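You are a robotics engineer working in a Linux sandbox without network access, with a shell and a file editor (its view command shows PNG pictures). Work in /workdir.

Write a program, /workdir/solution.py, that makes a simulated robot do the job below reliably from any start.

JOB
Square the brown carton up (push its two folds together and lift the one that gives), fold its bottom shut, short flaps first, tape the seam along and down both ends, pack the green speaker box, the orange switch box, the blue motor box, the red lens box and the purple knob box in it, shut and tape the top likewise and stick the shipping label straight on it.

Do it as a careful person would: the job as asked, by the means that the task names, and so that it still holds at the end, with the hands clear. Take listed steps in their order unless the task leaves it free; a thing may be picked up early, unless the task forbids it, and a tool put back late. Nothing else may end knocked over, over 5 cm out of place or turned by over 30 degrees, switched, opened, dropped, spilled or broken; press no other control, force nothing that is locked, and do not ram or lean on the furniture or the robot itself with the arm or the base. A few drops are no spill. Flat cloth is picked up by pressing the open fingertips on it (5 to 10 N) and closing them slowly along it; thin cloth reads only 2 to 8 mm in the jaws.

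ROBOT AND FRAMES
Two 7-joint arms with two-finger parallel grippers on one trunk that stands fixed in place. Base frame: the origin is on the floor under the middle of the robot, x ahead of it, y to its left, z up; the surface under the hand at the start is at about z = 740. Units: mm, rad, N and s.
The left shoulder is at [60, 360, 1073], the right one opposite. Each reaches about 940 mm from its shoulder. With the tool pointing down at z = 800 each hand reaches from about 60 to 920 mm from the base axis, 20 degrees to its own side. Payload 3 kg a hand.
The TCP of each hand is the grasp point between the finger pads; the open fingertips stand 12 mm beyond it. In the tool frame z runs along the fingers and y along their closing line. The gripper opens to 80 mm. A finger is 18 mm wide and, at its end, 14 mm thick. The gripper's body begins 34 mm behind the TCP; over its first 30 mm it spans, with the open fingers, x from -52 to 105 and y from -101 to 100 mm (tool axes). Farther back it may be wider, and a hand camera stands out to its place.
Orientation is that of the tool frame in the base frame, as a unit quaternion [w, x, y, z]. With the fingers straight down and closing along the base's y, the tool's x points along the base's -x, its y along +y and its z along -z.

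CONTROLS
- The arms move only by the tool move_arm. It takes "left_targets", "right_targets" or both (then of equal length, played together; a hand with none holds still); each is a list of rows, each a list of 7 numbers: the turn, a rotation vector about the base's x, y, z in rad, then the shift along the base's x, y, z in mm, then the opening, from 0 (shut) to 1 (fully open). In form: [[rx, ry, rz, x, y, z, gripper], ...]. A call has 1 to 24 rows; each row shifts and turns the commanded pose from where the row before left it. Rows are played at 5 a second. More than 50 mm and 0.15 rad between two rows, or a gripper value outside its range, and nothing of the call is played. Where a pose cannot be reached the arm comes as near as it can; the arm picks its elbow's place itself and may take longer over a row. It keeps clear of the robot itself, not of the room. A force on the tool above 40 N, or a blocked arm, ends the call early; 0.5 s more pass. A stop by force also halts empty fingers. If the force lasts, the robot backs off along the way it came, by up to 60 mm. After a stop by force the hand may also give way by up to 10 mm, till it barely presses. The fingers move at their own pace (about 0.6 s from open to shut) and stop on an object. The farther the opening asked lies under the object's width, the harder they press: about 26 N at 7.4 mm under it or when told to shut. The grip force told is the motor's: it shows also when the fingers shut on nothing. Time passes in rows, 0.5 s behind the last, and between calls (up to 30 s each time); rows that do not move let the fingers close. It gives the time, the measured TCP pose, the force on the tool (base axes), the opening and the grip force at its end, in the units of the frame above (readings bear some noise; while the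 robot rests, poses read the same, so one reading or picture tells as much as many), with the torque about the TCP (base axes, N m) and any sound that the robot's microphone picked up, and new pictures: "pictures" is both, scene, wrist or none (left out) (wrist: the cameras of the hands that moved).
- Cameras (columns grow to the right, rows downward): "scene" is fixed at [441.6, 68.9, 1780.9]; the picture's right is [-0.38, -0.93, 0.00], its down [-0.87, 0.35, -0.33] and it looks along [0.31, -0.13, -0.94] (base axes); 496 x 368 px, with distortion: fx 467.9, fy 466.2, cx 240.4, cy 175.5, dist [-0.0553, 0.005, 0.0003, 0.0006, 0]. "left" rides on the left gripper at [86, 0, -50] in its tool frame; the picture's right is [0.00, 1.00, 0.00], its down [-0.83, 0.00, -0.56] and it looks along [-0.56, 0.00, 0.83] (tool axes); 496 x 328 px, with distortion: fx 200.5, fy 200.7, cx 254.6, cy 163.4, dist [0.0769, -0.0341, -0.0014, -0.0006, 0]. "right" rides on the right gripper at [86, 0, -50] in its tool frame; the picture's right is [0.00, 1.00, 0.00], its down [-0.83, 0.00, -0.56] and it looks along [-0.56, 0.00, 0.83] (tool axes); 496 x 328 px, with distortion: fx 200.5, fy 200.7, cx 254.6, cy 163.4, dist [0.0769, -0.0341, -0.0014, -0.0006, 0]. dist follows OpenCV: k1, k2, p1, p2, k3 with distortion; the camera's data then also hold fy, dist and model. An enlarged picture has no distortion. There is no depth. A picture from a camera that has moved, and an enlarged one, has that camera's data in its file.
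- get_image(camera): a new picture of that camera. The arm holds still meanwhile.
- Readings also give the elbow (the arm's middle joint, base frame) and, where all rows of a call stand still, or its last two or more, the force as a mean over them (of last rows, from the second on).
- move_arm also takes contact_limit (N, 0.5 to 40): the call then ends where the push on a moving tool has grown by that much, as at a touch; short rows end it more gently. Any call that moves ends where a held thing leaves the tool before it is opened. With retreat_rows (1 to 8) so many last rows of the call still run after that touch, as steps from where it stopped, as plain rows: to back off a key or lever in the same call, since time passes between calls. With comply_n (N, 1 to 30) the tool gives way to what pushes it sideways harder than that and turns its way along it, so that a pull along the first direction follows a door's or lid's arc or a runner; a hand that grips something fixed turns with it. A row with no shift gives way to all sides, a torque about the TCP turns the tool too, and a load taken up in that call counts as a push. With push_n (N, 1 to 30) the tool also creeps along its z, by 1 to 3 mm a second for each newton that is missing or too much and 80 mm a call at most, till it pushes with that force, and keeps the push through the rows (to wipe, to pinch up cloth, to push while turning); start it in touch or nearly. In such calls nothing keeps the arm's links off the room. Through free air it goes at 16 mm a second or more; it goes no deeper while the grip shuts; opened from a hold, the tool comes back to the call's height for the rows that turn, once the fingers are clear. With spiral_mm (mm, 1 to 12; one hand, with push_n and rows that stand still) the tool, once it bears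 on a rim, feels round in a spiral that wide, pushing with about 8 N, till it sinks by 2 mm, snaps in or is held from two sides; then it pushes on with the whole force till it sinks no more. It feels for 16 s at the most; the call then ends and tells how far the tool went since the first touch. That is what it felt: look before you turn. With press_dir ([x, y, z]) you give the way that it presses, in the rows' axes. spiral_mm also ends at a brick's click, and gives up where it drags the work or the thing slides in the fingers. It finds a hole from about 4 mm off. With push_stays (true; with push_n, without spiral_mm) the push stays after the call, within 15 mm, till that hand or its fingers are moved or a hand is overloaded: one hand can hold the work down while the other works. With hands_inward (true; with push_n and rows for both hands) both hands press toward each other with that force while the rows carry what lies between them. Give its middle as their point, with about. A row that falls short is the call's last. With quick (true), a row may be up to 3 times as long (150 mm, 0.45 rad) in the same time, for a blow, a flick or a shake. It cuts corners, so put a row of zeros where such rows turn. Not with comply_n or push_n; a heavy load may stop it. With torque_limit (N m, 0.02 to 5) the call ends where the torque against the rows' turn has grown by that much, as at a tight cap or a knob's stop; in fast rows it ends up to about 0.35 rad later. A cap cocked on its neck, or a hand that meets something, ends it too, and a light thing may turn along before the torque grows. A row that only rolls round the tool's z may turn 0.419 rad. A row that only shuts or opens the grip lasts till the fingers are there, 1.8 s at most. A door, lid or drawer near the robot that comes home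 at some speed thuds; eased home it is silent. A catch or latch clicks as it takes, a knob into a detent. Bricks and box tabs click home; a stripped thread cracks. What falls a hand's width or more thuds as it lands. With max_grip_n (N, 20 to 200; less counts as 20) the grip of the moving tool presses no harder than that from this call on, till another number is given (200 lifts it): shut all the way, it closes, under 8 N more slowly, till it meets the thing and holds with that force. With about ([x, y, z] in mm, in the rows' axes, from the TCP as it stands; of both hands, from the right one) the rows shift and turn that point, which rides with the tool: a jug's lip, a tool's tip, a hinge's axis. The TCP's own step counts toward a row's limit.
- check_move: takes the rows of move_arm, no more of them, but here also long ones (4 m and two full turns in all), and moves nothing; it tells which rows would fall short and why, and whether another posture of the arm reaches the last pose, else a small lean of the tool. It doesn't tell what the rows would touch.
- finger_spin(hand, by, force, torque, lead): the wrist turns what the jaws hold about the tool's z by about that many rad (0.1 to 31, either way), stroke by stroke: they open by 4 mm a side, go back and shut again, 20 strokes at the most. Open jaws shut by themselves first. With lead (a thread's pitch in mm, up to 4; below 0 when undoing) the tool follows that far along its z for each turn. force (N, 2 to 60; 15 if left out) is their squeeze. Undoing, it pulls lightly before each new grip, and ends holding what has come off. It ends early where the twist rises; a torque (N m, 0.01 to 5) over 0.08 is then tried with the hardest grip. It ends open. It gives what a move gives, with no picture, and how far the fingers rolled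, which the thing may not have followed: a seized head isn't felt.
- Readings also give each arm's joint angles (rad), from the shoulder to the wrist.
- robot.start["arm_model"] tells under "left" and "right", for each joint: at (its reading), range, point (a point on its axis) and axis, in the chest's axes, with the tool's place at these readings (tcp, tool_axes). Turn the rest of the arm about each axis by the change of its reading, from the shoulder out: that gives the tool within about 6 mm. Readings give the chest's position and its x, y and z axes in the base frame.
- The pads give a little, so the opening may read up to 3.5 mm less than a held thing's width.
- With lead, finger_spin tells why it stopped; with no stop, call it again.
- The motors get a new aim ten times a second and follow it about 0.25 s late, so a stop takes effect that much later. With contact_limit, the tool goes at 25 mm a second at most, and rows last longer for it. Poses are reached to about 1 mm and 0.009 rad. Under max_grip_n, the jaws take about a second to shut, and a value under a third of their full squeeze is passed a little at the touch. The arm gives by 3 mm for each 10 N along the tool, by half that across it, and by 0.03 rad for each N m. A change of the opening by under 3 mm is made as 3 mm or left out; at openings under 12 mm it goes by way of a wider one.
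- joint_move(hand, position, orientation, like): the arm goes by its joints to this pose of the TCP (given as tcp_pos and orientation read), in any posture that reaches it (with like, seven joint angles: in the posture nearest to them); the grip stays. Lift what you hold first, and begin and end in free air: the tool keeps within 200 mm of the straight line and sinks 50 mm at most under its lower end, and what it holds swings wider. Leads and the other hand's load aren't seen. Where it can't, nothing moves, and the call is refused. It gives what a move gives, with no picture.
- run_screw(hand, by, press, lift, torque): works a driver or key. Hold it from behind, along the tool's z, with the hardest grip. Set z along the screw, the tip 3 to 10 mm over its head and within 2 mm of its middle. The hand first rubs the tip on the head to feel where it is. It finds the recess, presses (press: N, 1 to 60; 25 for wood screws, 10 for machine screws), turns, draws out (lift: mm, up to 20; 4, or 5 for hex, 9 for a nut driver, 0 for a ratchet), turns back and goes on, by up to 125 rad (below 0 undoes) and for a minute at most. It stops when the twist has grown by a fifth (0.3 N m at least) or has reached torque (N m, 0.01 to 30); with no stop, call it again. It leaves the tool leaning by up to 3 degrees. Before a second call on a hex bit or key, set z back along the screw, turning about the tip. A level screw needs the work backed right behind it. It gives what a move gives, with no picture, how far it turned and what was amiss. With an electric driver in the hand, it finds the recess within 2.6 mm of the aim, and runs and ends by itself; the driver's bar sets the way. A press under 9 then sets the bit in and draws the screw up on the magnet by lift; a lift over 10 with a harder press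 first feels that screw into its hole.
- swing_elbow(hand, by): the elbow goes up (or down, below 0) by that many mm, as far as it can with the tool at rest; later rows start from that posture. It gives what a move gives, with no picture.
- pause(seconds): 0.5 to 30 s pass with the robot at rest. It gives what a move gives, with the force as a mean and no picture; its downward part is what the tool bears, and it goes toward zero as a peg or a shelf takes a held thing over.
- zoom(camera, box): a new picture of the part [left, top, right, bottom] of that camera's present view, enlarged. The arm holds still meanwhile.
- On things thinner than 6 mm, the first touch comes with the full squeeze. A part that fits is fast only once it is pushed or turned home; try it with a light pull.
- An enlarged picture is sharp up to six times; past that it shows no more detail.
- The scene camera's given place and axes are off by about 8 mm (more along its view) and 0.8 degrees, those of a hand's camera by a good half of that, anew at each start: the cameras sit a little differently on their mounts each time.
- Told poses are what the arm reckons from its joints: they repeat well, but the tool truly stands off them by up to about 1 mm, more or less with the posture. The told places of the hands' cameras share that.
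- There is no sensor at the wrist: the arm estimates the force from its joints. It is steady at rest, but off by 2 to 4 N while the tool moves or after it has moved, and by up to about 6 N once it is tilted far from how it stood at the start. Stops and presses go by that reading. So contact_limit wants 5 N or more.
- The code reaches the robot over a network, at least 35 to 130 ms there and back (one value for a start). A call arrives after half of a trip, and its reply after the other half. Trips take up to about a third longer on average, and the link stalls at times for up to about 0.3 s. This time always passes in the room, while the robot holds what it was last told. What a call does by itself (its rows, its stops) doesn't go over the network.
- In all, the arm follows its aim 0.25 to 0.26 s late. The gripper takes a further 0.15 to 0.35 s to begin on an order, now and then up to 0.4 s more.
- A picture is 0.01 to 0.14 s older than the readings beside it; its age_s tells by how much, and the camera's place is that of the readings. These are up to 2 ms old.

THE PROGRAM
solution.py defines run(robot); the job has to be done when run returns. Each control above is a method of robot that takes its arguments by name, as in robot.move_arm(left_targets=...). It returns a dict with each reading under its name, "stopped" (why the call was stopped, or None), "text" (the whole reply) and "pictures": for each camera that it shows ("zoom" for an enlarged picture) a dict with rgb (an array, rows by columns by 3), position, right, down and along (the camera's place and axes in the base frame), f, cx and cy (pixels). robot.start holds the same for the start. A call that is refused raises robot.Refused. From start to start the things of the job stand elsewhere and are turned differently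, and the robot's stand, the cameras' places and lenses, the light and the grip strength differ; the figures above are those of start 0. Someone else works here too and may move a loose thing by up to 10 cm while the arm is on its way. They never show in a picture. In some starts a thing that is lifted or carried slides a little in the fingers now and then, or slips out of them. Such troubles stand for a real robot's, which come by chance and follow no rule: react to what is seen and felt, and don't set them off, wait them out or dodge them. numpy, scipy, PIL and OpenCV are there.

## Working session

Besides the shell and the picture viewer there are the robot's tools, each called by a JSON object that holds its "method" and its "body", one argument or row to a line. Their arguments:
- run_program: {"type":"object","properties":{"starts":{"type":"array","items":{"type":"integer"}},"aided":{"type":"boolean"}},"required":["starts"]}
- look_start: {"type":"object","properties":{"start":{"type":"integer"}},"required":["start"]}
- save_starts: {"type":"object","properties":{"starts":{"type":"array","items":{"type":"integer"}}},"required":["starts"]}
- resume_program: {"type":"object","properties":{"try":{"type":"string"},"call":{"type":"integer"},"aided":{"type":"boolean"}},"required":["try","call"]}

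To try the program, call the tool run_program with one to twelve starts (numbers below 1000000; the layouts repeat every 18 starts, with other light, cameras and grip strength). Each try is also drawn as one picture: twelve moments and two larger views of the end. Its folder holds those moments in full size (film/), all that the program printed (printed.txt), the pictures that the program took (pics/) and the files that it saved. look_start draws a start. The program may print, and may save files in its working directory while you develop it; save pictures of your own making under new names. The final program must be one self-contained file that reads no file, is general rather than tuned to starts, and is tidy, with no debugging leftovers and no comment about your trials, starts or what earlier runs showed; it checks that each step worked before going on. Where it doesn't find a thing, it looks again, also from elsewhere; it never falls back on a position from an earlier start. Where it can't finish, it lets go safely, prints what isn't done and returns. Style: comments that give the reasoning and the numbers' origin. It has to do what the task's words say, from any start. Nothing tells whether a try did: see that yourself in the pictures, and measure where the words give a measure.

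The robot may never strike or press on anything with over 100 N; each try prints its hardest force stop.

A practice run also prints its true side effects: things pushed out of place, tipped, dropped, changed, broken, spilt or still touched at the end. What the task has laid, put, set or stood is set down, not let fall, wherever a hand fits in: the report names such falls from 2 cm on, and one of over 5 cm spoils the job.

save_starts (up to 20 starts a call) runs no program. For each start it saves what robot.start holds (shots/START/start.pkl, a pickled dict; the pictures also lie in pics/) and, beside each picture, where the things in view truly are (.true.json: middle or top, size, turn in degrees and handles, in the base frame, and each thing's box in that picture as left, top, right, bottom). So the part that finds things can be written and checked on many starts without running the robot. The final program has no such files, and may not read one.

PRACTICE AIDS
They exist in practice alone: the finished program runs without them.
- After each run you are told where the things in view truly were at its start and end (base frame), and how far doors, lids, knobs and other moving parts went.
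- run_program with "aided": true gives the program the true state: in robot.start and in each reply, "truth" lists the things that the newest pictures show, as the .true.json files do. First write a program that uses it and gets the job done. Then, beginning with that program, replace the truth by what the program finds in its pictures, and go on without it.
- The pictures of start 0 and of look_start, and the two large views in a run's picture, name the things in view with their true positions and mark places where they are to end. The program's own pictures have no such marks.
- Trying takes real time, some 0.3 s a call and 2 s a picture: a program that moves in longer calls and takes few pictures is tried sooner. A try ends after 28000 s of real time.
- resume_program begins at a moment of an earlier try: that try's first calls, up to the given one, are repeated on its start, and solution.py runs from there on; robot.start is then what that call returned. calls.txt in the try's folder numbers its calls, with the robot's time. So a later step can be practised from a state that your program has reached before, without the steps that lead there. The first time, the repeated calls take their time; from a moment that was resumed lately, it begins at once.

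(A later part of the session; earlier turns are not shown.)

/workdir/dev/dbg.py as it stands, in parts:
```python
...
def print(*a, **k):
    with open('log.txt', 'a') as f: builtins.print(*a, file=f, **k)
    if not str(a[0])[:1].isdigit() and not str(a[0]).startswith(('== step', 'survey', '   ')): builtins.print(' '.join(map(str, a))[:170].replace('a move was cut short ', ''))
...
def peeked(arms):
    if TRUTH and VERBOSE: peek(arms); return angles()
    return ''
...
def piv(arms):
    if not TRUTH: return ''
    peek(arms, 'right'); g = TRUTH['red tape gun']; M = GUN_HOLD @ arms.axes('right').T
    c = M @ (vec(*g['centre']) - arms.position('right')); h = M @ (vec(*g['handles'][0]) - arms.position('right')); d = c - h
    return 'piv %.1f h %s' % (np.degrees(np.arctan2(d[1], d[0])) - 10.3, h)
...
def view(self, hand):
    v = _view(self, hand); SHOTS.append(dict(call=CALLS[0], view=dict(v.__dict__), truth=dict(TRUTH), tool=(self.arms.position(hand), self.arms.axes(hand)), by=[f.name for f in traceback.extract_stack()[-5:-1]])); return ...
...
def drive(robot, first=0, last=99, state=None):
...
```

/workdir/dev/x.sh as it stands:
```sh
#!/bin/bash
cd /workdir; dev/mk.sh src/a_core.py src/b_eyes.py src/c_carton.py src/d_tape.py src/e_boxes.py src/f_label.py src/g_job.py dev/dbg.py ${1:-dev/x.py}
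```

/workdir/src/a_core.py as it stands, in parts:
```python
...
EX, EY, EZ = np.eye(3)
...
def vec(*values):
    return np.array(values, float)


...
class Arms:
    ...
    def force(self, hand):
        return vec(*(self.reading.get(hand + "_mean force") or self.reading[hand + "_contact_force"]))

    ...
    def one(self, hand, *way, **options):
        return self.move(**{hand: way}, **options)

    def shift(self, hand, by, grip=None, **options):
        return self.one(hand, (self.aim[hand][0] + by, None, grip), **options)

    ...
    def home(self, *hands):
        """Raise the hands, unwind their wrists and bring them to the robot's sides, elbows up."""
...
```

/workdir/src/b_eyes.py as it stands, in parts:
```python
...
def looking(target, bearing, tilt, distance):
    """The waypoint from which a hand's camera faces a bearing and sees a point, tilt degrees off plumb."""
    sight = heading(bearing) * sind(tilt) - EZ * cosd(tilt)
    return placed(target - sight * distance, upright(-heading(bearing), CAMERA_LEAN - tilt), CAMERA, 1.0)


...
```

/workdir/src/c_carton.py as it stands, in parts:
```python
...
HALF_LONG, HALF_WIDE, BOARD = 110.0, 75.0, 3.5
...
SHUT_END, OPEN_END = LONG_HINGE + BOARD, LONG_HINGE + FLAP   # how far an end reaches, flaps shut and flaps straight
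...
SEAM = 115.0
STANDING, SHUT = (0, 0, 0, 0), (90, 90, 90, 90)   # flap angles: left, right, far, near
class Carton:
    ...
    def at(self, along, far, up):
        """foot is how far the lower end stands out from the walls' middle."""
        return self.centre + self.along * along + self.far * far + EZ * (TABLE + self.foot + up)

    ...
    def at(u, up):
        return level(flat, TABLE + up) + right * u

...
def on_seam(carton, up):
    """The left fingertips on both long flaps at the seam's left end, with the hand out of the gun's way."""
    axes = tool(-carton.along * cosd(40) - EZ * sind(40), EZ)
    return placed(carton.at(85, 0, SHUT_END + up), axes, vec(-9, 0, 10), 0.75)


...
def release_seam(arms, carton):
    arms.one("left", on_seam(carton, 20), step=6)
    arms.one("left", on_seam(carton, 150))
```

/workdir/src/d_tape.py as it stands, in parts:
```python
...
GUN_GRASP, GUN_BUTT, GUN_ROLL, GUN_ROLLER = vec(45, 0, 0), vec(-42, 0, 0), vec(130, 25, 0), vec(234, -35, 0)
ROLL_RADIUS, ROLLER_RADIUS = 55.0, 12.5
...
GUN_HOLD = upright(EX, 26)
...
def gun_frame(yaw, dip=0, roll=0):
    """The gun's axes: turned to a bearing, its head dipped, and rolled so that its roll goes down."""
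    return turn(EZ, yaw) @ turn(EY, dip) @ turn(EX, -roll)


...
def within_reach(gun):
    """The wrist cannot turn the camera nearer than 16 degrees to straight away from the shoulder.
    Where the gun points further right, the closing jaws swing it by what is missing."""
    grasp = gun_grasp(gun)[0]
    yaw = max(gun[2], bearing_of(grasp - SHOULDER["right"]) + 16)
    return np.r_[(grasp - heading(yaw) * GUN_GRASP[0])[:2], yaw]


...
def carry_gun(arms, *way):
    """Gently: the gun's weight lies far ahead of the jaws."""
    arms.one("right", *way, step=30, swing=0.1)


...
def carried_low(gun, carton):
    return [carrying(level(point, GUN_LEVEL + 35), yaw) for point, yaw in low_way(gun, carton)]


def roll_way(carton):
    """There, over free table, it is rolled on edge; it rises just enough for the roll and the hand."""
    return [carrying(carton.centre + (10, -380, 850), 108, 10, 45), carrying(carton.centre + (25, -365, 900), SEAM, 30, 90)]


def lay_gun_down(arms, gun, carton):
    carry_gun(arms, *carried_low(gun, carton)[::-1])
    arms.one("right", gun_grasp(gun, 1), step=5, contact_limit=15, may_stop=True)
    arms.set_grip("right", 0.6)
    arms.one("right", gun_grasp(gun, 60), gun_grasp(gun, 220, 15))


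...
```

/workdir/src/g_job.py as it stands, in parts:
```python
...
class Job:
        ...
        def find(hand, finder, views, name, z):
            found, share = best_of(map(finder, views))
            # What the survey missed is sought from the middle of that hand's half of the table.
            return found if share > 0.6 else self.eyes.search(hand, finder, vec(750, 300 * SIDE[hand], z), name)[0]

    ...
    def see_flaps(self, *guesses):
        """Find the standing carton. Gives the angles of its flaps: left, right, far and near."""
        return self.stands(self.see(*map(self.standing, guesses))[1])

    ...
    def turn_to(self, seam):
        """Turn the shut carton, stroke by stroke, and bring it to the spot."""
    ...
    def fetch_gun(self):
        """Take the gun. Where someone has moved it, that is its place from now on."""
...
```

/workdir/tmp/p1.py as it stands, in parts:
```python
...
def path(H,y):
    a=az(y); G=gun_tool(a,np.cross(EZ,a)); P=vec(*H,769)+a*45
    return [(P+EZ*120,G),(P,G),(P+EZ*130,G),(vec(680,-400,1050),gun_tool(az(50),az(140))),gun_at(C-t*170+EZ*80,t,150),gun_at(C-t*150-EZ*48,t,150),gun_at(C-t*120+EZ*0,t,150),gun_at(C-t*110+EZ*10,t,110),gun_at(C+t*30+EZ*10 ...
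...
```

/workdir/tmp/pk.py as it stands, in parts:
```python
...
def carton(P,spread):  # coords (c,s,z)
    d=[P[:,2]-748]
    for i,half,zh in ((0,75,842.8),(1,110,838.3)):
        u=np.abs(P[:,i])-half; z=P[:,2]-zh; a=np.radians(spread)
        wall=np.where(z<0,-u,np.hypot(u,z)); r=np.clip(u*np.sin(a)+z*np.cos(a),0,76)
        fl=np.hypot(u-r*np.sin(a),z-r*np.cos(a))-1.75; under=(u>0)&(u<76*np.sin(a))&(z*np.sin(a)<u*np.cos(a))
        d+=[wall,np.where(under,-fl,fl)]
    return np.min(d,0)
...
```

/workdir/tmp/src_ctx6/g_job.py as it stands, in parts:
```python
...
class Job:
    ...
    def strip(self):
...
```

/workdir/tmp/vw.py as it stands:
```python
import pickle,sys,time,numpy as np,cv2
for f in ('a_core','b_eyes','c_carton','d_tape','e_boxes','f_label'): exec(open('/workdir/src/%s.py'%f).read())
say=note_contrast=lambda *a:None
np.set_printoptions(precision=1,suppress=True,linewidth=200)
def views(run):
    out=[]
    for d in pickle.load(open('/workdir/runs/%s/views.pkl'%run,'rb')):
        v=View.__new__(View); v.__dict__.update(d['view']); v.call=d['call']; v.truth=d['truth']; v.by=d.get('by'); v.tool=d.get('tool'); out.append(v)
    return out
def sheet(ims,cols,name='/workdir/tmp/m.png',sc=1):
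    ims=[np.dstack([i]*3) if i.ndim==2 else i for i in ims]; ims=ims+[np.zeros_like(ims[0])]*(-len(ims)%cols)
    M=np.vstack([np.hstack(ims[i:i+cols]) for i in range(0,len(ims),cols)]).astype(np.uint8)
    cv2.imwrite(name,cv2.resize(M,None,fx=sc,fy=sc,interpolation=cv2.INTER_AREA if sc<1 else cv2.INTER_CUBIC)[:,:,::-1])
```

```bash
cd /workdir && python3 - <<'EOF'
import glob,re,numpy as np
for f in sorted(glob.glob('runs/071*/log.txt')):
    k=0; row=''
    for l in open(f):
        m=re.match(r'\d+ see .* 0 \[([^]]*)\].*\| (\[[^]]*\]) \[.*yaw (\S+)',l)
        if m: last=(np.array(m[1].split()[:3],float),m[2],m[3])
        m=re.match(r'(\d+) (held|in hand \S+|press \S+ \S+|lifted) L \[([^]]*)\] R \[([^]]*)\] (.*)',l)
        if m:
            if m[2]=='held':
                k+=1; row='%s %s %s %s '%(f[14:-8],*last)
            elif m[2].startswith('press'): row+=m[2].split()[2]+(' ' if 'rip' in l else '! ')
            else: row+='('+m[5][m[5].find('piv')+4:].strip()+') '
            if m[2]=='lifted' and 'in hand' not in row and k<9: print(row[:210])
EOF
python3 tmp/tails.py runs/071_*
```

```text
1005 [659.6   0.  114.7] [659.    2.5 866. ] -65.0 (0.2 h [-47.2  -0.    0.5]) -8.5 -8.5 -8.5 (0.6 h [-46.5  -0.3   0.4]) -4.0 (-0.2 h [-46.7   0.4   0.9]) 
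1005 [662.2  -7.1 -40.3] [662.   -6.5 866. ] 140.0 (0.3 h [-46.4   0.1  -0.4]) -16.0! -13.0 -11.5 (0.7 h [-47.1  -0.5   0.7]) -4.0 (0.0 h [-47.6   0.9   0.5]) 
1005 [661.1  -7.8 116.2] [661.  -6. 792.] 116.0 (0.7 h [-46.5  -0.7   0.7]) -8.5 -8.5 -8.5 (0.6 h [-46.1  -0.    0.5]) -4.0 (0.2 h [-46.6   0.5  -0.2]) 
1005 [662.8  -4.1 113.7] [662.5  -3.5 792. ] -66.0 (0.5 h [-47.    0.4   0.5]) -7.0 -7.0 -7.0 (0.1 h [-47.3   0.    0.8]) -5.5 (0.2 h [-47.2   0.    0.7]) 
1013 [662.9   0.8 114.5] [662.    1.5 866. ] -65.0 (-0.1 h [-45.8  -0.1  -0.3]) -7.0 -7.0 -8.5 (0.2 h [-46.   -0.1   0. ]) -4.0 (0.2 h [-46.3   1.6  -0.4]) 
1013 [658.9  -2.8 -40.7] [658.5  -4.  866. ] 140.0 (0.3 h [-44.9   0.   -0.5]) -16.0! -13.0 -11.5 (0.6 h [-45.9   0.2  -0.1]) -5.5! (-0.2 h [-45.6   0.7   0.4]) 
1013 [663.   -4.9 115.6] [661.5  -3.5 792. ] 116.0 (0.5 h [-44.2   0.1   0.5]) -5.5 -7.0 -5.5 (-0.0 h [-44.4   0.3   0.5]) -2.5 (0.2 h [-44.8   0.5   0.7]) 
1013 [660.5  -4.  -39.6] [659.5  -4.  792. ] -40.0 (-0.3 h [-45.7  -0.    0.8]) -5.5 -4.0 -5.5 (0.1 h [-45.5   0.1   0.6]) -4.0 (0.1 h [-45.2   0.2   0.5]) 
1020 [ 6.308e+02 -6.000e-01  1.142e+02] [631.    2.5 866. ] -66.0 (0.5 h [-45.4  -0.5  -1.2]) -7.0 -7.0 -7.0 (0.1 h [-45.1  -0.4   0.2]) -4.0 (0.1 h [-45.    0.3   0.2]) 
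1020 [631.8  -7.7 -63.5] [632.   -5.5 866. ] 117.0 (-0.2 h [-44.   -0.3  -0.6]) -5.5 -7.0 -7.0 (0.6 h [-44.3  -0.6  -1. ]) -2.5 (0.1 h [-44.6   0.   -0.7]) 
1020 [633.2  -4.1 115.5] [633.5  -1.5 792. ] 116.0 (0.0 h [-44.9   0.1   0.2]) -5.5 -5.5 -5.5 (0.0 h [-45.    0.3  -0.1]) -2.5 (-0.3 h [-44.6   0.7  -0. ]) 
1020 [633.   -5.3 -39.9] [633.5  -4.5 792. ] -40.0 (0.3 h [-46.1  -0.6  -0.8]) -5.5 -5.5 -5.5 (0.0 h [-45.6   0.2  -0.7]) -4.0 (-0.1 h [-45.4   0.3  -1. ]) 
1022 [636.6   0.8 114.8] [638.    1.5 866. ] -65.0 (0.2 h [-44.2  -0.1   0.4]) -5.5 -7.0 -7.0 (0.8 h [-44.4  -0.2   0.3]) -2.5 (0.2 h [-43.8   0.1   0.6]) 
1022 [633.9  -3.4 -40.5] [636.5  -4.5 866. ] 140.0 (0.8 h [-43.2  -0.4   0.4]) -16.0! -13.0 -11.5 (2.3 h [-43.3  -1.6   0.7]) -1.0 (0.4 h [-43.1   0.2   0.6]) 
1022 [638.2  -5.5 115.8] [639.  -4. 792.] 116.0 (-0.0 h [-44.    0.9   0.1]) -4.0 -4.0 -4.0 (0.5 h [-43.4  -0.5   0.4]) -4.0 (-0.2 h [-43.4   0.3   0.1]) 
1022 [635.1  -4.3 -65.9] [636.5  -4.5 792. ] -66.0 (0.7 h [-44.3  -0.2   0.7]) -2.5 -2.5 -4.0 (0.1 h [-44.6   0.5   0.3]) -4.0 (-0.4 h [-44.5   0.7   0.3]) 
1024 [660.5  -1.6 113.6] [660.5   2.  866. ] -66.0 (-0.2 h [-44.9   0.6   1. ]) -16.0! -13.0 -10.0 (0.2 h [-44.3   0.8   0.2]) -2.5 (0.4 h [-45.  -0.   0.]) 
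1024 [660.   -5.9 -40.3] [661.5  -6.  866. ] 140.0 (0.1 h [-43.4   0.7   0.8]) -16.0! -13.0 -11.5 (0.7 h [-44.    0.6   0.8]) -1.0 (0.2 h [-44.4   0.4   0.1]) 
1024 [660.6  -6.1 117.1] [660.   -2.5 792. ] 117.0 (0.2 h [-43.8   0.2   0.4]) -7.0 -7.0 -7.0 (-0.1 h [-45.3   0.6   0.5]) -2.5 (-0.3 h [-44.9   0.4   0.6]) 
1024 [661.5  -7.6 -39.5] [661.5  -6.5 792. ] -40.0 (0.3 h [-44.    0.    1.1]) -7.0 -5.5 -7.0 (0.3 h [-44.9  -0.2   0.9]) -4.0 (-0.2 h [-45.2   0.4   1.2]) 
1028 [662.5  -2.  113.6] [661.5   0.  866. ] -66.0 (0.7 h [-45.   -0.2   0.3]) -16.0! -13.0 -10.0 (0.3 h [-44.6   0.2   0.4]) -2.5 (-0.2 h [-45.4   1.6   0.2]) 
1028 [660.9  -6.4 -63. ] [659.  -6. 866.] 117.0 (0.3 h [-45.4  -0.1   0. ]) -16.0! -13.0 -11.5 (0.4 h [-45.9   0.2  -0.5]) -2.5 (0.1 h [-45.4   0.   -0.5]) 
1028 [668.2  -5.  113.9] [667.  -3. 792.] 114.0 (-0.1 h [-45.5   1.    0.3]) -7.0 -8.5 -7.0 (0.3 h [-44.7   0.5   0.4]) -4.0 (-0.1 h [-45.5   0.7   0.2]) 
1028 [661.   -5.9 -65.4] [659.  -6. 792.] -66.0 (0.1 h [-44.7   0.1   0.1]) -2.5 -5.5 -5.5 (0.4 h [-44.6  -0.   -0.4]) -4.0 (-0.4 h [-44.5   0.9  -0.4]) 
1032 [635.2  -1.9 113.4] [635.5   1.  866. ] -66.0 (0.0 h [-45.1  -0.3  -1.1]) -7.0 -7.0 -8.5 (0.2 h [-45.3  -1.   -1.6]) -4.0 (-0.2 h [-45.9   0.1  -1.1]) 
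1032 [634.4  -7.  116.8] [634.5  -5.  866. ] 117.0 (0.5 h [-45.5  -0.4  -0.3]) -7.0 -7.0 -8.5 (0.6 h [-45.4  -1.2  -0.8]) -2.5 (0.3 h [-45.2  -1.    0.2]) 
1032 [632.8  -7.  116.1] [633.5  -5.5 792. ] 116.0 (0.0 h [-45.3  -0.5  -0.7]) -5.5 -5.5 -5.5 (-0.1 h [-45.7  -0.5  -0.7]) -5.5 (-0.1 h [-46.2  -0.1  -0.5]) 
1032 [634.9  -5.7  50. ] [636.5  -5.  792. ] 50.0 (-0.0 h [-44.7  -0.2  -0.1]) -4.0 -4.0 -4.0 (0.1 h [-45.4  -1.   -0.6]) -5.5 (-0.2 h [-45.4  -0.6   0.1]) 
21 [6.561e+02 3.000e-01 1.143e+02] [654.5   2.5 866. ] -66.0 (0.2 h [-45.7  -0.2   0.4]) -7.0 -7.0 -7.0 (0.3 h [-45.9  -0.1   0.3]) -2.5 (0.4 h [-45.2  -0.    0.5]) 
21 [653.9  -6.5 -40.1] [654.  -6. 866.] 140.0 (0.5 h [-47.    0.5   0.2]) -10.0 -10.0 -10.0 (0.4 h [-46.8  -0.4  -0.6]) -2.5 (0.3 h [-46.9  -0.2  -0.8]) 
21 [657.9  -6.8 116. ] [656.5  -5.  792. ] 116.0 (0.4 h [-46.3  -0.   -0.3]) -7.0 -8.5 -8.5 (0.3 h [-46.5   0.3  -0.5]) -4.0 (-0.0 h [-45.8   0.2  -0.4]) 
21 [655.3  -6.3 -39.6] [654.  -5. 792.] -40.0 (0.5 h [-46.8   0.1   0.2]) -5.5 -5.5 -5.5 (0.3 h [-46.6  -0.    0.2]) -5.5 (0.6 h [-46.7  -0.2   0.3]) 
26 [657.6   1.5 114.7] [659.    2.5 866. ] -65.0 (0.7 h [-46.1  -0.6  -0.8]) -7.0 -7.0 -7.0 (0.3 h [-46.6  -0.2  -0.6]) -4.0 (0.3 h [-45.7  -0.1  -0.5]) 
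26 [658.8  -6.3 -63.1] [660.  -5. 866.] 117.0 (0.1 h [-46.2  -0.2  -0. ]) -5.5 -8.5 -5.5 (0.4 h [-44.6  -0.1  -0. ]) -2.5 (0.2 h [-45.2  -0.2  -0.5]) 
26 [661.3  -4.8 116.6] [662.5  -3.5 792.5] 117.0 (0.5 h [-45.1  -0.2  -0.6]) -7.0 -4.0 -8.5 (0.3 h [-45.7   0.3  -0.4]) -2.5 (-0.2 h [-46.1   0.6  -0.9]) 
26 [660.7  -6.  -39.4] [662.   -6.5 792. ] -40.0 (0.4 h [-45.   -0.   -0.6]) -4.0 -4.0 -4.0 (-0.1 h [-45.8   0.6  -0.2]) -2.5 (-0.4 h [-45.2   0.8  -0.3]) 
29 [ 6.614e+02 -4.000e-01  1.142e+02] [660.   2. 866.] -66.0 (0.7 h [-43.4  -0.    1.3]) -7.0 -7.0 -8.5 (0.2 h [-43.9   0.2   0.2]) -2.5 (0.1 h [-43.8   0.3   0.9]) 
29 [659.8  -7.8 -63.1] [658.   -6.5 866. ] 118.0 (-0.3 h [-45.    0.5   0.6]) -16.0! -13.0 -13.0 (1.9 h [-44.2  -1.2   0.5]) -5.5! (0.4 h [-43.9  -0.3   0.3]) 
29 [662.5  -5.9 116.5] [660.5  -3.5 792. ] 117.0 (0.8 h [-45.4  -0.4   0.9]) -7.0 -8.5 -8.5 (0.2 h [-45.3   0.9   0.5]) -2.5 (-0.1 h [-45.    0.3   0. ]) 
29 [661.4  -6.2 -65.7] [659.5  -6.  792. ] -66.0 (0.3 h [-45.7  -0.3   0.9]) -5.5 -5.5 -7.0 (0.3 h [-44.7  -0.3   0.6]) -4.0 (0.1 h [-44.7  -0.    0.1]) 
```

View /workdir/tmp/m.png

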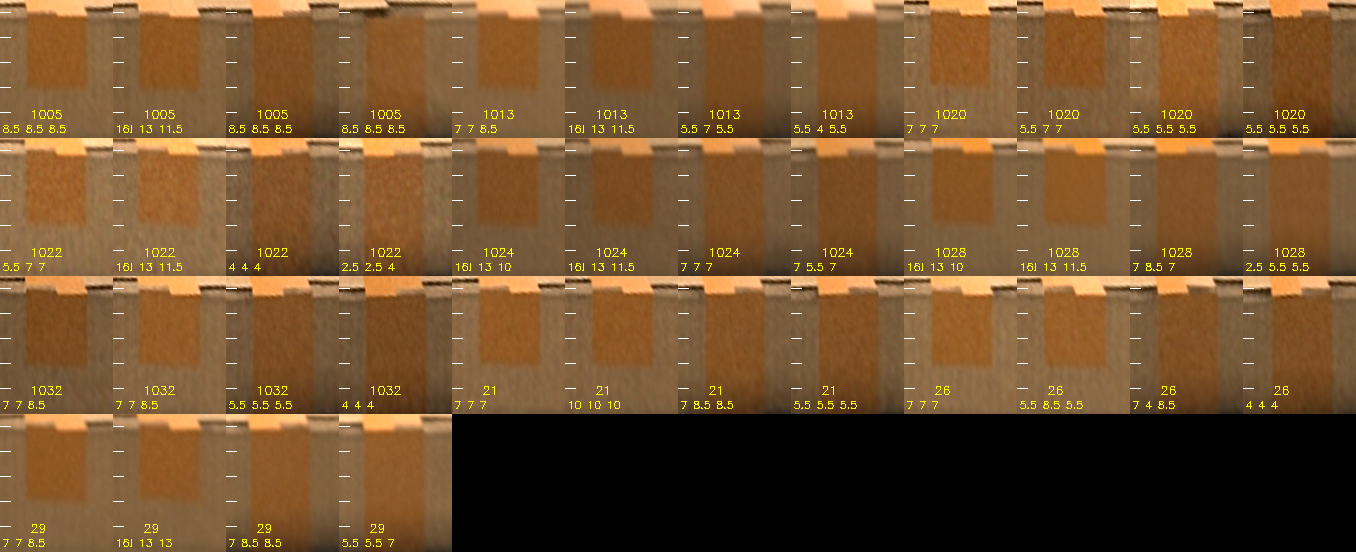

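```bash
cd /workdir && cat > dev/x.py <<'EOF'


def probe(job):
    arms, eyes = job.arms, job.eyes
    job.turn_to(SEAM); carton = job.carton
    arms.home("left")
    arms.one("left", on_seam(carton, 160), on_seam(carton, 60)); f0 = arms.force("left")
    out = []
    for up in (3, 0, -3, -5, -7):
        arms.one("left", on_seam(carton, up), step=8); out.append(arms.force("left")[2] - f0[2])
    print('0 hold', f0, vec(*out), peeked(arms))
    gun = job.fetch_gun()
    def roller(point, dip):
        frame = gun_frame(carton.seam, dip, 90)
        return point - frame @ (GUN_ROLLER - GUN_GRASP), frame @ GUN_HOLD
    def wall(depth, gap):
        return roller(carton.at(-(HALF_LONG + BOARD + ROLLER_RADIUS + gap), 0, SHUT_END - depth + gap * 0.4), 37)
    def seam(along, gap):
        return roller(carton.at(along, 0, SHUT_END + ROLLER_RADIUS + gap), 70)
    carry_gun(arms, *carried_low(gun, carton), *roll_way(carton))
    carry_gun(arms, wall(78, 20)); arms.one("right", wall(78, 6), step=8); free = arms.force("right") @ -carton.along
    out = []
    for gap in np.arange(2, -17, -1.5):
        arms.sounds = ""; arms.one("right", wall(78, gap), step=3); f = arms.force("right") @ -carton.along - free
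        out.append('%.1f:%.1f%s' % (gap, f, '*' * ('rip' in arms.sounds)))
        if f > 7: break
    print('0 first', *out); out = []
    arms.one("right", wall(78, gap + 10), step=5)
    for depth in range(74, -3, -3):
        arms.sounds = ""; arms.one("right", wall(depth, gap + 10), wall(depth, gap), step=4); f = arms.force("right") @ -carton.along - free
        a = 'rip' in arms.sounds; arms.sounds = ""
        arms.one("right", wall(depth, gap + 10), step=5)
        out.append('%.0f:%.0f%s%s' % (depth - 0.4 * gap, f, '*' * a, '+' * ('rip' in arms.sounds)))
    print('0 depths', *out, piv(arms)); out = []
    arms.one("right", wall(-15, gap + 10), step=10)
    arms.one("right", seam(-104, 7), step=10, swing=0.06)
    for along in range(-110, 20, 4):
        arms.sounds = ""; arms.one("right", seam(along, 4), seam(along, -5), step=4); f = arms.force("right")[2]
        a = 'rip' in arms.sounds; arms.sounds = ""
        arms.one("right", seam(along, 4), step=5)
        out.append('%.0f:%.0f%s%s' % (along, f, '*' * a, '+' * ('rip' in arms.sounds)))
    print('0 top', *out)
    arms.one("right", seam(along, 100), step=20)
    arms.shift("right", EZ * 15)
    carry_gun(arms, seam(-150, 100), wall(-40, 50), *roll_way(carton)[::-1])
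    lay_gun_down(arms, within_reach(job.gun), carton)
    release_seam(arms, carton)
    arms.home("right")
    arms.one("right", looking(carton.at(-70, 0, SHUT_END), 100, 50, 300)); eyes.view("right")
    job.see_flaps(SHUT, (80, 80, 48, 48))


def run(robot):
    job = drive(robot, 0, 5)
    try:
        probe(job); job.turn_to(SEAM - 180); probe(job)
    except Trouble as e: print('TROUBLE', e)
    pickle.dump(SHOTS, open('views.pkl', 'wb'))
EOF
dev/x.sh
```

```text
(no output)
```

{"method": "run_program", "body": {
  "starts": [2018,2020,2022],
  "aided": true
}}

```text
start 2018: the program ran to its end; ended at 914 s after 566 calls; force stops 0; side effects: none; picture: runs/075_start2018/film.png
truly, at the start (base frame, mm): brown carton middle [737.0, -64.0, 742.0], turned -94.0 degrees; green speaker box middle [706.0, 217.0, 757.0], turned -163.0 degrees; brown carton inside top [692.0, -61.0, 818.0], turned -94.0 degrees; orange switch box middle [719.0, 319.0, 757.0], turned 108.0 degrees; blue motor box middle [561.0, 273.0, 757.0], turned 92.0 degrees; red lens box middle [591.0, 173.0, 757.0], turned 9.0 degrees; purple knob box middle [834.0, 213.0, 757.0], turned -97.0 degrees; shipping label middle [908.0, -352.0, 815.0], turned -80.0 degrees; brown carton back bottom flap middle [639.0, -208.0, 751.0], turned to 0.0 degrees (shut 90.0, open 0.0); brown carton front bottom flap middle [648.0, -58.0, 742.0], turned to 0.0 degrees (shut 90.0, open 0.0); brown carton back wall middle [727.0, -214.0, 751.0], turned to 178.0 degrees (shut 90.0, open 0.0); brown carton left bottom flap middle [654.0, -23.0, 748.0], turned to 0.0 degrees (shut 90.0, open 0.0); brown carton left wall middle [739.0, -29.0, 748.0], turned to 2.0 degrees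 (shut 90.0, open 0.0); brown carton back top flap middle [816.0, -219.0, 751.0], turned to 0.0 degrees (shut 90.0, open 0.0); brown carton front top flap middle [826.0, -70.0, 742.0], turned to 0.0 degrees (shut 90.0, open 0.0); brown carton left top flap middle [824.0, -35.0, 748.0], turned to 0.0 degrees (shut 90.0, open 0.0)
truly, at the end (base frame, mm): brown carton middle [728.0, 27.0, 866.0], turned 117.0 degrees; green speaker box middle [815.0, 278.0, 757.0], turned -155.0 degrees; brown carton inside top [660.0, -8.0, 911.0], turned 117.0 degrees; orange switch box middle [719.0, 319.0, 757.0], turned 108.0 degrees; blue motor box middle [561.0, 273.0, 757.0], turned 92.0 degrees; red lens box middle [805.0, 378.0, 757.0], turned 25.0 degrees; purple knob box middle [625.0, 378.0, 757.0], turned -155.0 degrees; shipping label middle [908.0, -352.0, 815.0], turned -80.0 degrees; brown carton right bottom flap middle [624.0, 59.0, 912.0], turned to 91.2 degrees (shut 90.0, open 0.0); brown carton back bottom flap middle [623.0, -21.0, 917.0], turned to 90.3 degrees (shut 90.0, open 0.0); brown carton left bottom flap middle [693.0, -71.0, 913.0], turned to 90.3 degrees (shut 90.0, open 0.0); brown carton front bottom flap middle [694.0, 10.0, 917.0], turned to 90.3 degrees (shut 90.0, open 0.0); brown carton right wall middle [607.0, 94.0, 866.0], turned to 88.1 degrees (shut 90.0, open 0.0); brown carton back wall middle [589.0, -39.0, 866.0], turned to 91.9 degrees (shut 90.0, open 0.0); brown carton left wall middle [710.0, -105.0, 866.0], turned to 88.1 degrees (shut 90.0, open 0.0); brown carton right top flap middle [607.0, 94.0, 782.0], turned to 0.0 degrees (shut 90.0, open 0.0)
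truly, parts that move: brown carton back bottom flap turns from 90 (shut) to 0 (open) degrees: 0 at the start, -2.2 to 90.4 on the way, 90.3 at the end; brown carton front bottom flap turns from 90 (shut) to 0 (open) degrees: 0 at the start, 0 to 90.3 on the way, 90.3 at the end; brown carton back wall turns from 90 (shut) to 0 (open) degrees: 178 at the start, 45 to 178 on the way, 91.9 at the end; brown carton left bottom flap turns from 90 (shut) to 0 (open) degrees: 0 at the start, 0 to 148.2 on the way, 90.3 at the end; brown carton left wall turns from 90 (shut) to 0 (open) degrees: 2 at the start, 2 to 135 on the way, 88.1 at the end; brown carton back top flap turns from 90 (shut) to 0 (open) degrees: 0 at the start, -0.5 to 1.8 on the way, 0.4 at the end; brown carton front top flap turns from 90 (shut) to 0 (open) degrees: 0 at the start, -0.2 to 1.4 on the way, -0 at the end; brown carton left top flap turns from 90 (shut) to 0 (open) degrees: 0 at the start, 0 to 0 on the way, -0 at the end
Drawing back: the green box has moved
DONE [] Bbf=51 Btf=1 fbf=52 ftf=0 lbf=89 ltf=0 lw=88 rbf=91 rtf=0 | [661.5   1.5 866. ] [591. -29.] yaw -65.0 [ 908. -352.  815.  -80.    0.]

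start 2020: the program ran to its end; ended at 925 s after 577 calls; force stops 0; side effects: none; picture: runs/075_start2020/film.png
truly, at the start (base frame, mm): brown carton middle [695.0, -23.0, 742.0], turned -91.0 degrees; green speaker box middle [569.0, 240.0, 757.0], turned 124.0 degrees; brown carton inside top [651.0, -22.0, 818.0], turned -91.0 degrees; orange switch box middle [627.0, 381.0, 757.0], turned 32.0 degrees; blue motor box middle [800.0, 323.0, 757.0], turned -111.0 degrees; red lens box middle [686.0, 258.0, 757.0], turned -84.0 degrees; purple knob box middle [765.0, 206.0, 757.0], turned 100.0 degrees; shipping label middle [931.0, -307.0, 815.0], turned -87.0 degrees; brown carton back bottom flap middle [605.0, -172.0, 751.0], turned to 0.0 degrees (shut 90.0, open 0.0); brown carton back wall middle [693.0, -173.0, 751.0], turned to 178.0 degrees (shut 90.0, open 0.0); brown carton front bottom flap middle [606.0, -22.0, 742.0], turned to 0.0 degrees (shut 90.0, open 0.0); brown carton left bottom flap middle [611.0, 13.0, 748.0], turned to 0.0 degrees (shut 90.0, open 0.0); brown carton left wall middle [696.0, 12.0, 748.0], turned to 2.0 degrees (shut 90.0, open 0.0); brown carton back top flap middle [782.0, -174.0, 751.0], turned to 0.0 degrees (shut 90.0, open 0.0); brown carton front top flap middle [784.0, -24.0, 742.0], turned to 0.0 degrees (shut 90.0, open 0.0); brown carton left top flap middle [781.0, 11.0, 748.0], turned to 0.0 degrees (shut 90.0, open 0.0)
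truly, at the end (base frame, mm): brown carton middle [730.0, 29.0, 866.0], turned 117.0 degrees; green speaker box middle [816.0, 349.0, 757.0], turned 25.0 degrees; brown carton inside top [661.0, -7.0, 911.0], turned 117.0 degrees; orange switch box middle [627.0, 380.0, 757.0], turned 25.0 degrees; blue motor box middle [727.0, 381.0, 757.0], turned -155.0 degrees; red lens box middle [696.0, 290.0, 757.0], turned -155.0 degrees; purple knob box middle [806.0, 250.0, 757.0], turned 25.0 degrees; shipping label middle [931.0, -307.0, 815.0], turned -87.0 degrees; brown carton right bottom flap middle [625.0, 61.0, 912.0], turned to 91.4 degrees (shut 90.0, open 0.0); brown carton back bottom flap middle [625.0, -20.0, 917.0], turned to 90.3 degrees (shut 90.0, open 0.0); brown carton left bottom flap middle [695.0, -69.0, 913.0], turned to 90.3 degrees (shut 90.0, open 0.0); brown carton front bottom flap middle [696.0, 11.0, 917.0], turned to 90.3 degrees (shut 90.0, open 0.0); brown carton right wall middle [609.0, 95.0, 866.0], turned to 88.0 degrees (shut 90.0, open 0.0); brown carton back wall middle [591.0, -37.0, 866.0], turned to 92.0 degrees (shut 90.0, open 0.0); brown carton left wall middle [711.0, -104.0, 866.0], turned to 88.0 degrees (shut 90.0, open 0.0); brown carton right top flap middle [609.0, 95.0, 782.0], turned to 0.0 degrees (shut 90.0, open 0.0)
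truly, parts that move: brown carton back bottom flap turns from 90 (shut) to 0 (open) degrees: 0 at the start, -2.3 to 90.4 on the way, 90.3 at the end; brown carton back wall turns from 90 (shut) to 0 (open) degrees: 178 at the start, 45 to 178 on the way, 92 at the end; brown carton front bottom flap turns from 90 (shut) to 0 (open) degrees: 0 at the start, -1.4 to 90.3 on the way, 90.3 at the end; brown carton left bottom flap turns from 90 (shut) to 0 (open) degrees: 0 at the start, 0 to 148.5 on the way, 90.3 at the end; brown carton left wall turns from 90 (shut) to 0 (open) degrees: 2 at the start, 2 to 135 on the way, 88 at the end; brown carton back top flap turns from 90 (shut) to 0 (open) degrees: 0 at the start, -0.4 to 1.2 on the way, -0 at the end; brown carton front top flap turns from 90 (shut) to 0 (open) degrees: 0 at the start, -0.2 to 1.3 on the way, -0.2 at the end; brown carton left top flap turns from 90 (shut) to 0 (open) degrees: 0 at the start, 0 to 0 on the way, -0 at the end
DONE [] Bbf=50 Btf=0 fbf=52 ftf=0 lbf=89 ltf=0 lw=88 rbf=92 rtf=0 | [660.5   0.  866. ] [589. -29.] yaw -66.0 [ 931. -307.  815.  -87.    0.]

start 2022: the program ran to its end; ended at 1002 s after 593 calls; force stops 0; side effects: none; picture: runs/075_start2022/film.png
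truly, at the start (base frame, mm): brown carton middle [686.0, -33.0, 742.0], turned -107.0 degrees; green speaker box middle [676.0, 410.0, 757.0], turned 69.0 degrees; brown carton inside top [643.0, -20.0, 818.0], turned -107.0 degrees; orange switch box middle [745.0, 174.0, 757.0], turned 69.0 degrees; blue motor box middle [706.0, 276.0, 757.0], turned -80.0 degrees; red lens box middle [583.0, 169.0, 757.0], turned -10.0 degrees; purple knob box middle [889.0, 310.0, 757.0], turned -69.0 degrees; shipping label middle [870.0, -295.0, 815.0], turned -90.0 degrees; brown carton back bottom flap middle [558.0, -151.0, 751.0], turned to 0.0 degrees (shut 90.0, open 0.0); brown carton back wall middle [643.0, -176.0, 751.0], turned to 178.0 degrees (shut 90.0, open 0.0); brown carton front bottom flap middle [601.0, -7.0, 742.0], turned to 0.0 degrees (shut 90.0, open 0.0); brown carton left bottom flap middle [615.0, 25.0, 748.0], turned to 0.0 degrees (shut 90.0, open 0.0); brown carton back top flap middle [728.0, -202.0, 751.0], turned to 0.0 degrees (shut 90.0, open 0.0); brown carton left wall middle [696.0, 1.0, 748.0], turned to 2.0 degrees (shut 90.0, open 0.0); brown carton front top flap middle [771.0, -58.0, 742.0], turned to 0.0 degrees (shut 90.0, open 0.0); brown carton left top flap middle [777.0, -23.0, 748.0], turned to 0.0 degrees (shut 90.0, open 0.0)
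truly, at the end (base frame, mm): brown carton middle [703.0, 27.0, 866.0], turned 117.0 degrees; green speaker box middle [676.0, 410.0, 757.0], turned 69.0 degrees; brown carton inside top [635.0, -8.0, 911.0], turned 117.0 degrees; orange switch box middle [816.0, 251.0, 757.0], turned 25.0 degrees; blue motor box middle [786.0, 410.0, 757.0], turned -155.0 degrees; red lens box middle [755.0, 319.0, 757.0], turned 25.0 degrees; purple knob box middle [667.0, 311.0, 757.0], turned -155.0 degrees; shipping label middle [870.0, -295.0, 815.0], turned -90.0 degrees; brown carton right bottom flap middle [598.0, 60.0, 909.0], turned to 96.8 degrees (shut 90.0, open 0.0); brown carton back bottom flap middle [598.0, -21.0, 917.0], turned to 90.3 degrees (shut 90.0, open 0.0); brown carton left bottom flap middle [668.0, -70.0, 913.0], turned to 90.3 degrees (shut 90.0, open 0.0); brown carton front bottom flap middle [669.0, 10.0, 917.0], turned to 90.3 degrees (shut 90.0, open 0.0); brown carton right wall middle [582.0, 94.0, 866.0], turned to 87.9 degrees (shut 90.0, open 0.0); brown carton back wall middle [564.0, -38.0, 866.0], turned to 92.1 degrees (shut 90.0, open 0.0); brown carton left wall middle [685.0, -105.0, 866.0], turned to 87.9 degrees (shut 90.0, open 0.0); brown carton right top flap middle [582.0, 94.0, 782.0], turned to 0.0 degrees (shut 90.0, open 0.0)
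truly, parts that move: brown carton back bottom flap turns from 90 (shut) to 0 (open) degrees: 0 at the start, -2.3 to 90.4 on the way, 90.3 at the end; brown carton back wall turns from 90 (shut) to 0 (open) degrees: 178 at the start, 45 to 178 on the way, 92.1 at the end; brown carton front bottom flap turns from 90 (shut) to 0 (open) degrees: 0 at the start, 0 to 90.3 on the way, 90.3 at the end; brown carton left bottom flap turns from 90 (shut) to 0 (open) degrees: 0 at the start, 0 to 146.1 on the way, 90.3 at the end; brown carton back top flap turns from 90 (shut) to 0 (open) degrees: 0 at the start, -0.3 to 1.8 on the way, 0.7 at the end; brown carton left wall turns from 90 (shut) to 0 (open) degrees: 2 at the start, 2 to 135 on the way, 87.9 at the end; brown carton front top flap turns from 90 (shut) to 0 (open) degrees: 0 at the start, 0 to 0.9 on the way, 0.2 at the end; brown carton left top flap turns from 90 (shut) to 0 (open) degrees: 0 at the start, 0 to 0 on the way, -0 at the end
DONE [] Bbf=51 Btf=1 fbf=52 ftf=0 lbf=88 ltf=0 lw=88 rbf=97 rtf=0 | [635.   2. 866.] [564. -27.] yaw -66.0 [ 870. -295.  815.  -90.    0.]
```

```bash
cd /workdir; grep -h -E "^0 " runs/075_*/log.txt; python3 - <<'EOF'
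import sys; sys.path.insert(0,'tmp')
from vw import *
ims=[]
for r in (2018,2020,2022):
    V=views('075_start%d'%r); ims+=[v.rgb[40:240,130:380] for v in V if v.by[-2]=='probe' or v.by[-1]=='probe']
sheet(ims,6,sc=0.9)
EOF
```

```text
0 hold [4.2 0.7 3. ] [ 8.9  9.9 11.3 11.7 15.6] 
0 first 2.0:-0.0 0.5:0.5 -1.0:0.3 -2.5:0.1 -4.0:2.0 -5.5:5.3 -7.0:6.0 -8.5:7.9
0 depths 77:7 74:7 71:5 68:5 65:5 62:5 59:6 56:5 53:5 50:6* 47:6 44:5 41:5 38:5* 35:5* 32:4 29:6 26:5 23:5 20:6* 17:6* 14:3* 11:5 8:6 5:4 2:6 piv 0.8 h [-45.8  -0.1  -0.6]
0 top -110:3* -106:3 -102:4 -98:3 -94:3 -90:4 -86:2* -82:3 -78:3 -74:3 -70:4+ -66:3 -62:3 -58:3 -54:2 -50:4* -46:3 -42:2 -38:2 -34:4 -30:3* -26:2 -22:3 -18:3 -14:4* -10:2 -6:4 -2:3 2:3 6:3* 10:2 14:3 18:3
0 hold [ 2.4 -0.4  3.2] [ 1.2  1.9  8.1 12.7 16.7] 
0 first 2.0:-0.6 0.5:-0.4 -1.0:-1.0 -2.5:-0.7 -4.0:1.0 -5.5:2.0 -7.0:3.2 -8.5:5.1 -10.0:6.4 -11.5:7.7
0 depths 79:7 76:8 73:6 70:8 67:7 64:7 61:7 58:8 55:6 52:8* 49:8 46:8 43:6 40:8* 37:7* 34:7 31:8 28:7 25:8 22:7* 19:8* 16:7* 13:6 10:6 7:6 4:6 piv 0.4 h [-46.5  -0.    1.1]
0 top -110:-2* -106:0 -102:2 -98:1 -94:2 -90:2* -86:1 -82:2 -78:2 -74:2 -70:1* -66:2 -62:3 -58:2 -54:1* -50:1 -46:1 -42:2 -38:2 -34:2* -30:2 -26:2 -22:2 -18:2* -14:2 -10:3 -6:1 -2:3 2:2* 6:1 10:3 14:2 18:2*
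0 hold [-1.7 -3.6  1. ] [ 5.8  6.7  8.   8.2 10. ] 
0 first 2.0:1.1 0.5:1.0 -1.0:1.3 -2.5:1.0 -4.0:0.8 -5.5:1.3 -7.0:1.9 -8.5:4.0 -10.0:5.3 -11.5:7.4
0 depths 79:6 76:5 73:7 70:8 67:6 64:6 61:6 58:6 55:7 52:7* 49:7 46:6 43:6 40:7* 37:6* 34:6 31:5 28:8 25:6 22:6* 19:6* 16:7* 13:5 10:5 7:5 4:6 piv 0.5 h [-46.4   0.5   0.7]
0 top -110:-4 -106:1* -102:1 -98:3 -94:1 -90:3 -86:0 -82:1* -78:1 -74:1 -70:2 -66:1+ -62:1 -58:2 -54:3 -50:3 -46:2* -42:0 -38:1 -34:2 -30:1 -26:3* -22:2 -18:2 -14:2 -10:2* -6:3 -2:1 2:2 6:1 10:3* 14:0 18:1
0 hold [-2.3 -3.9 -1.8] [ 1.8  1.5  6.6 10.2 14.3] 
0 first 2.0:-0.5 0.5:-0.8 -1.0:-1.1 -2.5:-0.7 -4.0:-1.0 -5.5:2.6 -7.0:3.0 -8.5:4.8 -10.0:5.9 -11.5:7.9
0 depths 79:7 76:8 73:8 70:7 67:7 64:8 61:7 58:7 55:8 52:9* 49:7 46:7 43:7 40:7* 37:7* 34:8* 31:7 28:6 25:7 22:5 19:8* 16:6* 13:8 10:8 7:7 4:8 piv 0.8 h [-46.1  -0.2   0.7]
0 top -110:-4 -106:4* -102:2 -98:4 -94:4 -90:4* -86:4 -82:4 -78:4 -74:4 -70:4* -66:3 -62:4 -58:4 -54:3 -50:3* -46:4 -42:4 -38:3 -34:5* -30:5 -26:4 -22:3 -18:4 -14:5* -10:3 -6:4 -2:3 2:4* 6:3 10:3 14:1 18:2
0 hold [-1.3 -0.6  1.4] [ 7.7  8.5  9.8 10.1 14.1] 
0 first 2.0:0.1 0.5:0.5 -1.0:0.0 -2.5:0.8 -4.0:1.2 -5.5:1.8 -7.0:3.6 -8.5:5.0 -10.0:7.1
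0 depths 78:5 75:6 72:7 69:6 66:6 63:5 60:4 57:5 54:6 51:6* 48:7 45:5 42:6 39:5* 36:6* 33:7 30:5 27:6 24:7 21:6 18:5* 15:7* 12:5 9:5 6:6 3:5 piv 0.6 h [-45.1   0.1   0.5]
0 top -110:0+ -106:2 -102:4 -98:3 -94:4 -90:4 -86:3* -82:2 -78:3 -74:4 -70:3 -66:3* -62:2 -58:4 -54:4 -50:4 -46:2* -42:4 -38:3 -34:4 -30:2* -26:3 -22:3 -18:3 -14:2 -10:4* -6:2 -2:4 2:4 6:3* 10:3 14:4 18:4
0 hold [-0.5 -0.2  2.7] [-1.4 -2.   3.7  8.  12.4] 
0 first 2.0:-0.8 0.5:-0.2 -1.0:-0.8 -2.5:0.3 -4.0:-0.8 -5.5:1.4 -7.0:3.3 -8.5:5.2 -10.0:6.7 -11.5:9.3
0 depths 79:8 76:8 73:6 70:8 67:7 64:8 61:7 58:8 55:8 52:6* 49:7 46:6 43:7 40:6 37:7*+ 34:7 31:8 28:6 25:6 22:6 19:6* 16:7* 13:6 10:5 7:8 4:6 piv 0.7 h [-45.5  -0.5  -0.9]
0 top -110:-0+ -106:5 -102:4 -98:5 -94:3 -90:4* -86:4 -82:3 -78:4 -74:4 -70:3* -66:3 -62:3 -58:5 -54:4* -50:4 -46:4 -42:4 -38:4 -34:3* -30:4 -26:4 -22:4 -18:3* -14:4 -10:4 -6:4 -2:5 2:5* 6:3 10:4 14:4 18:3*
```

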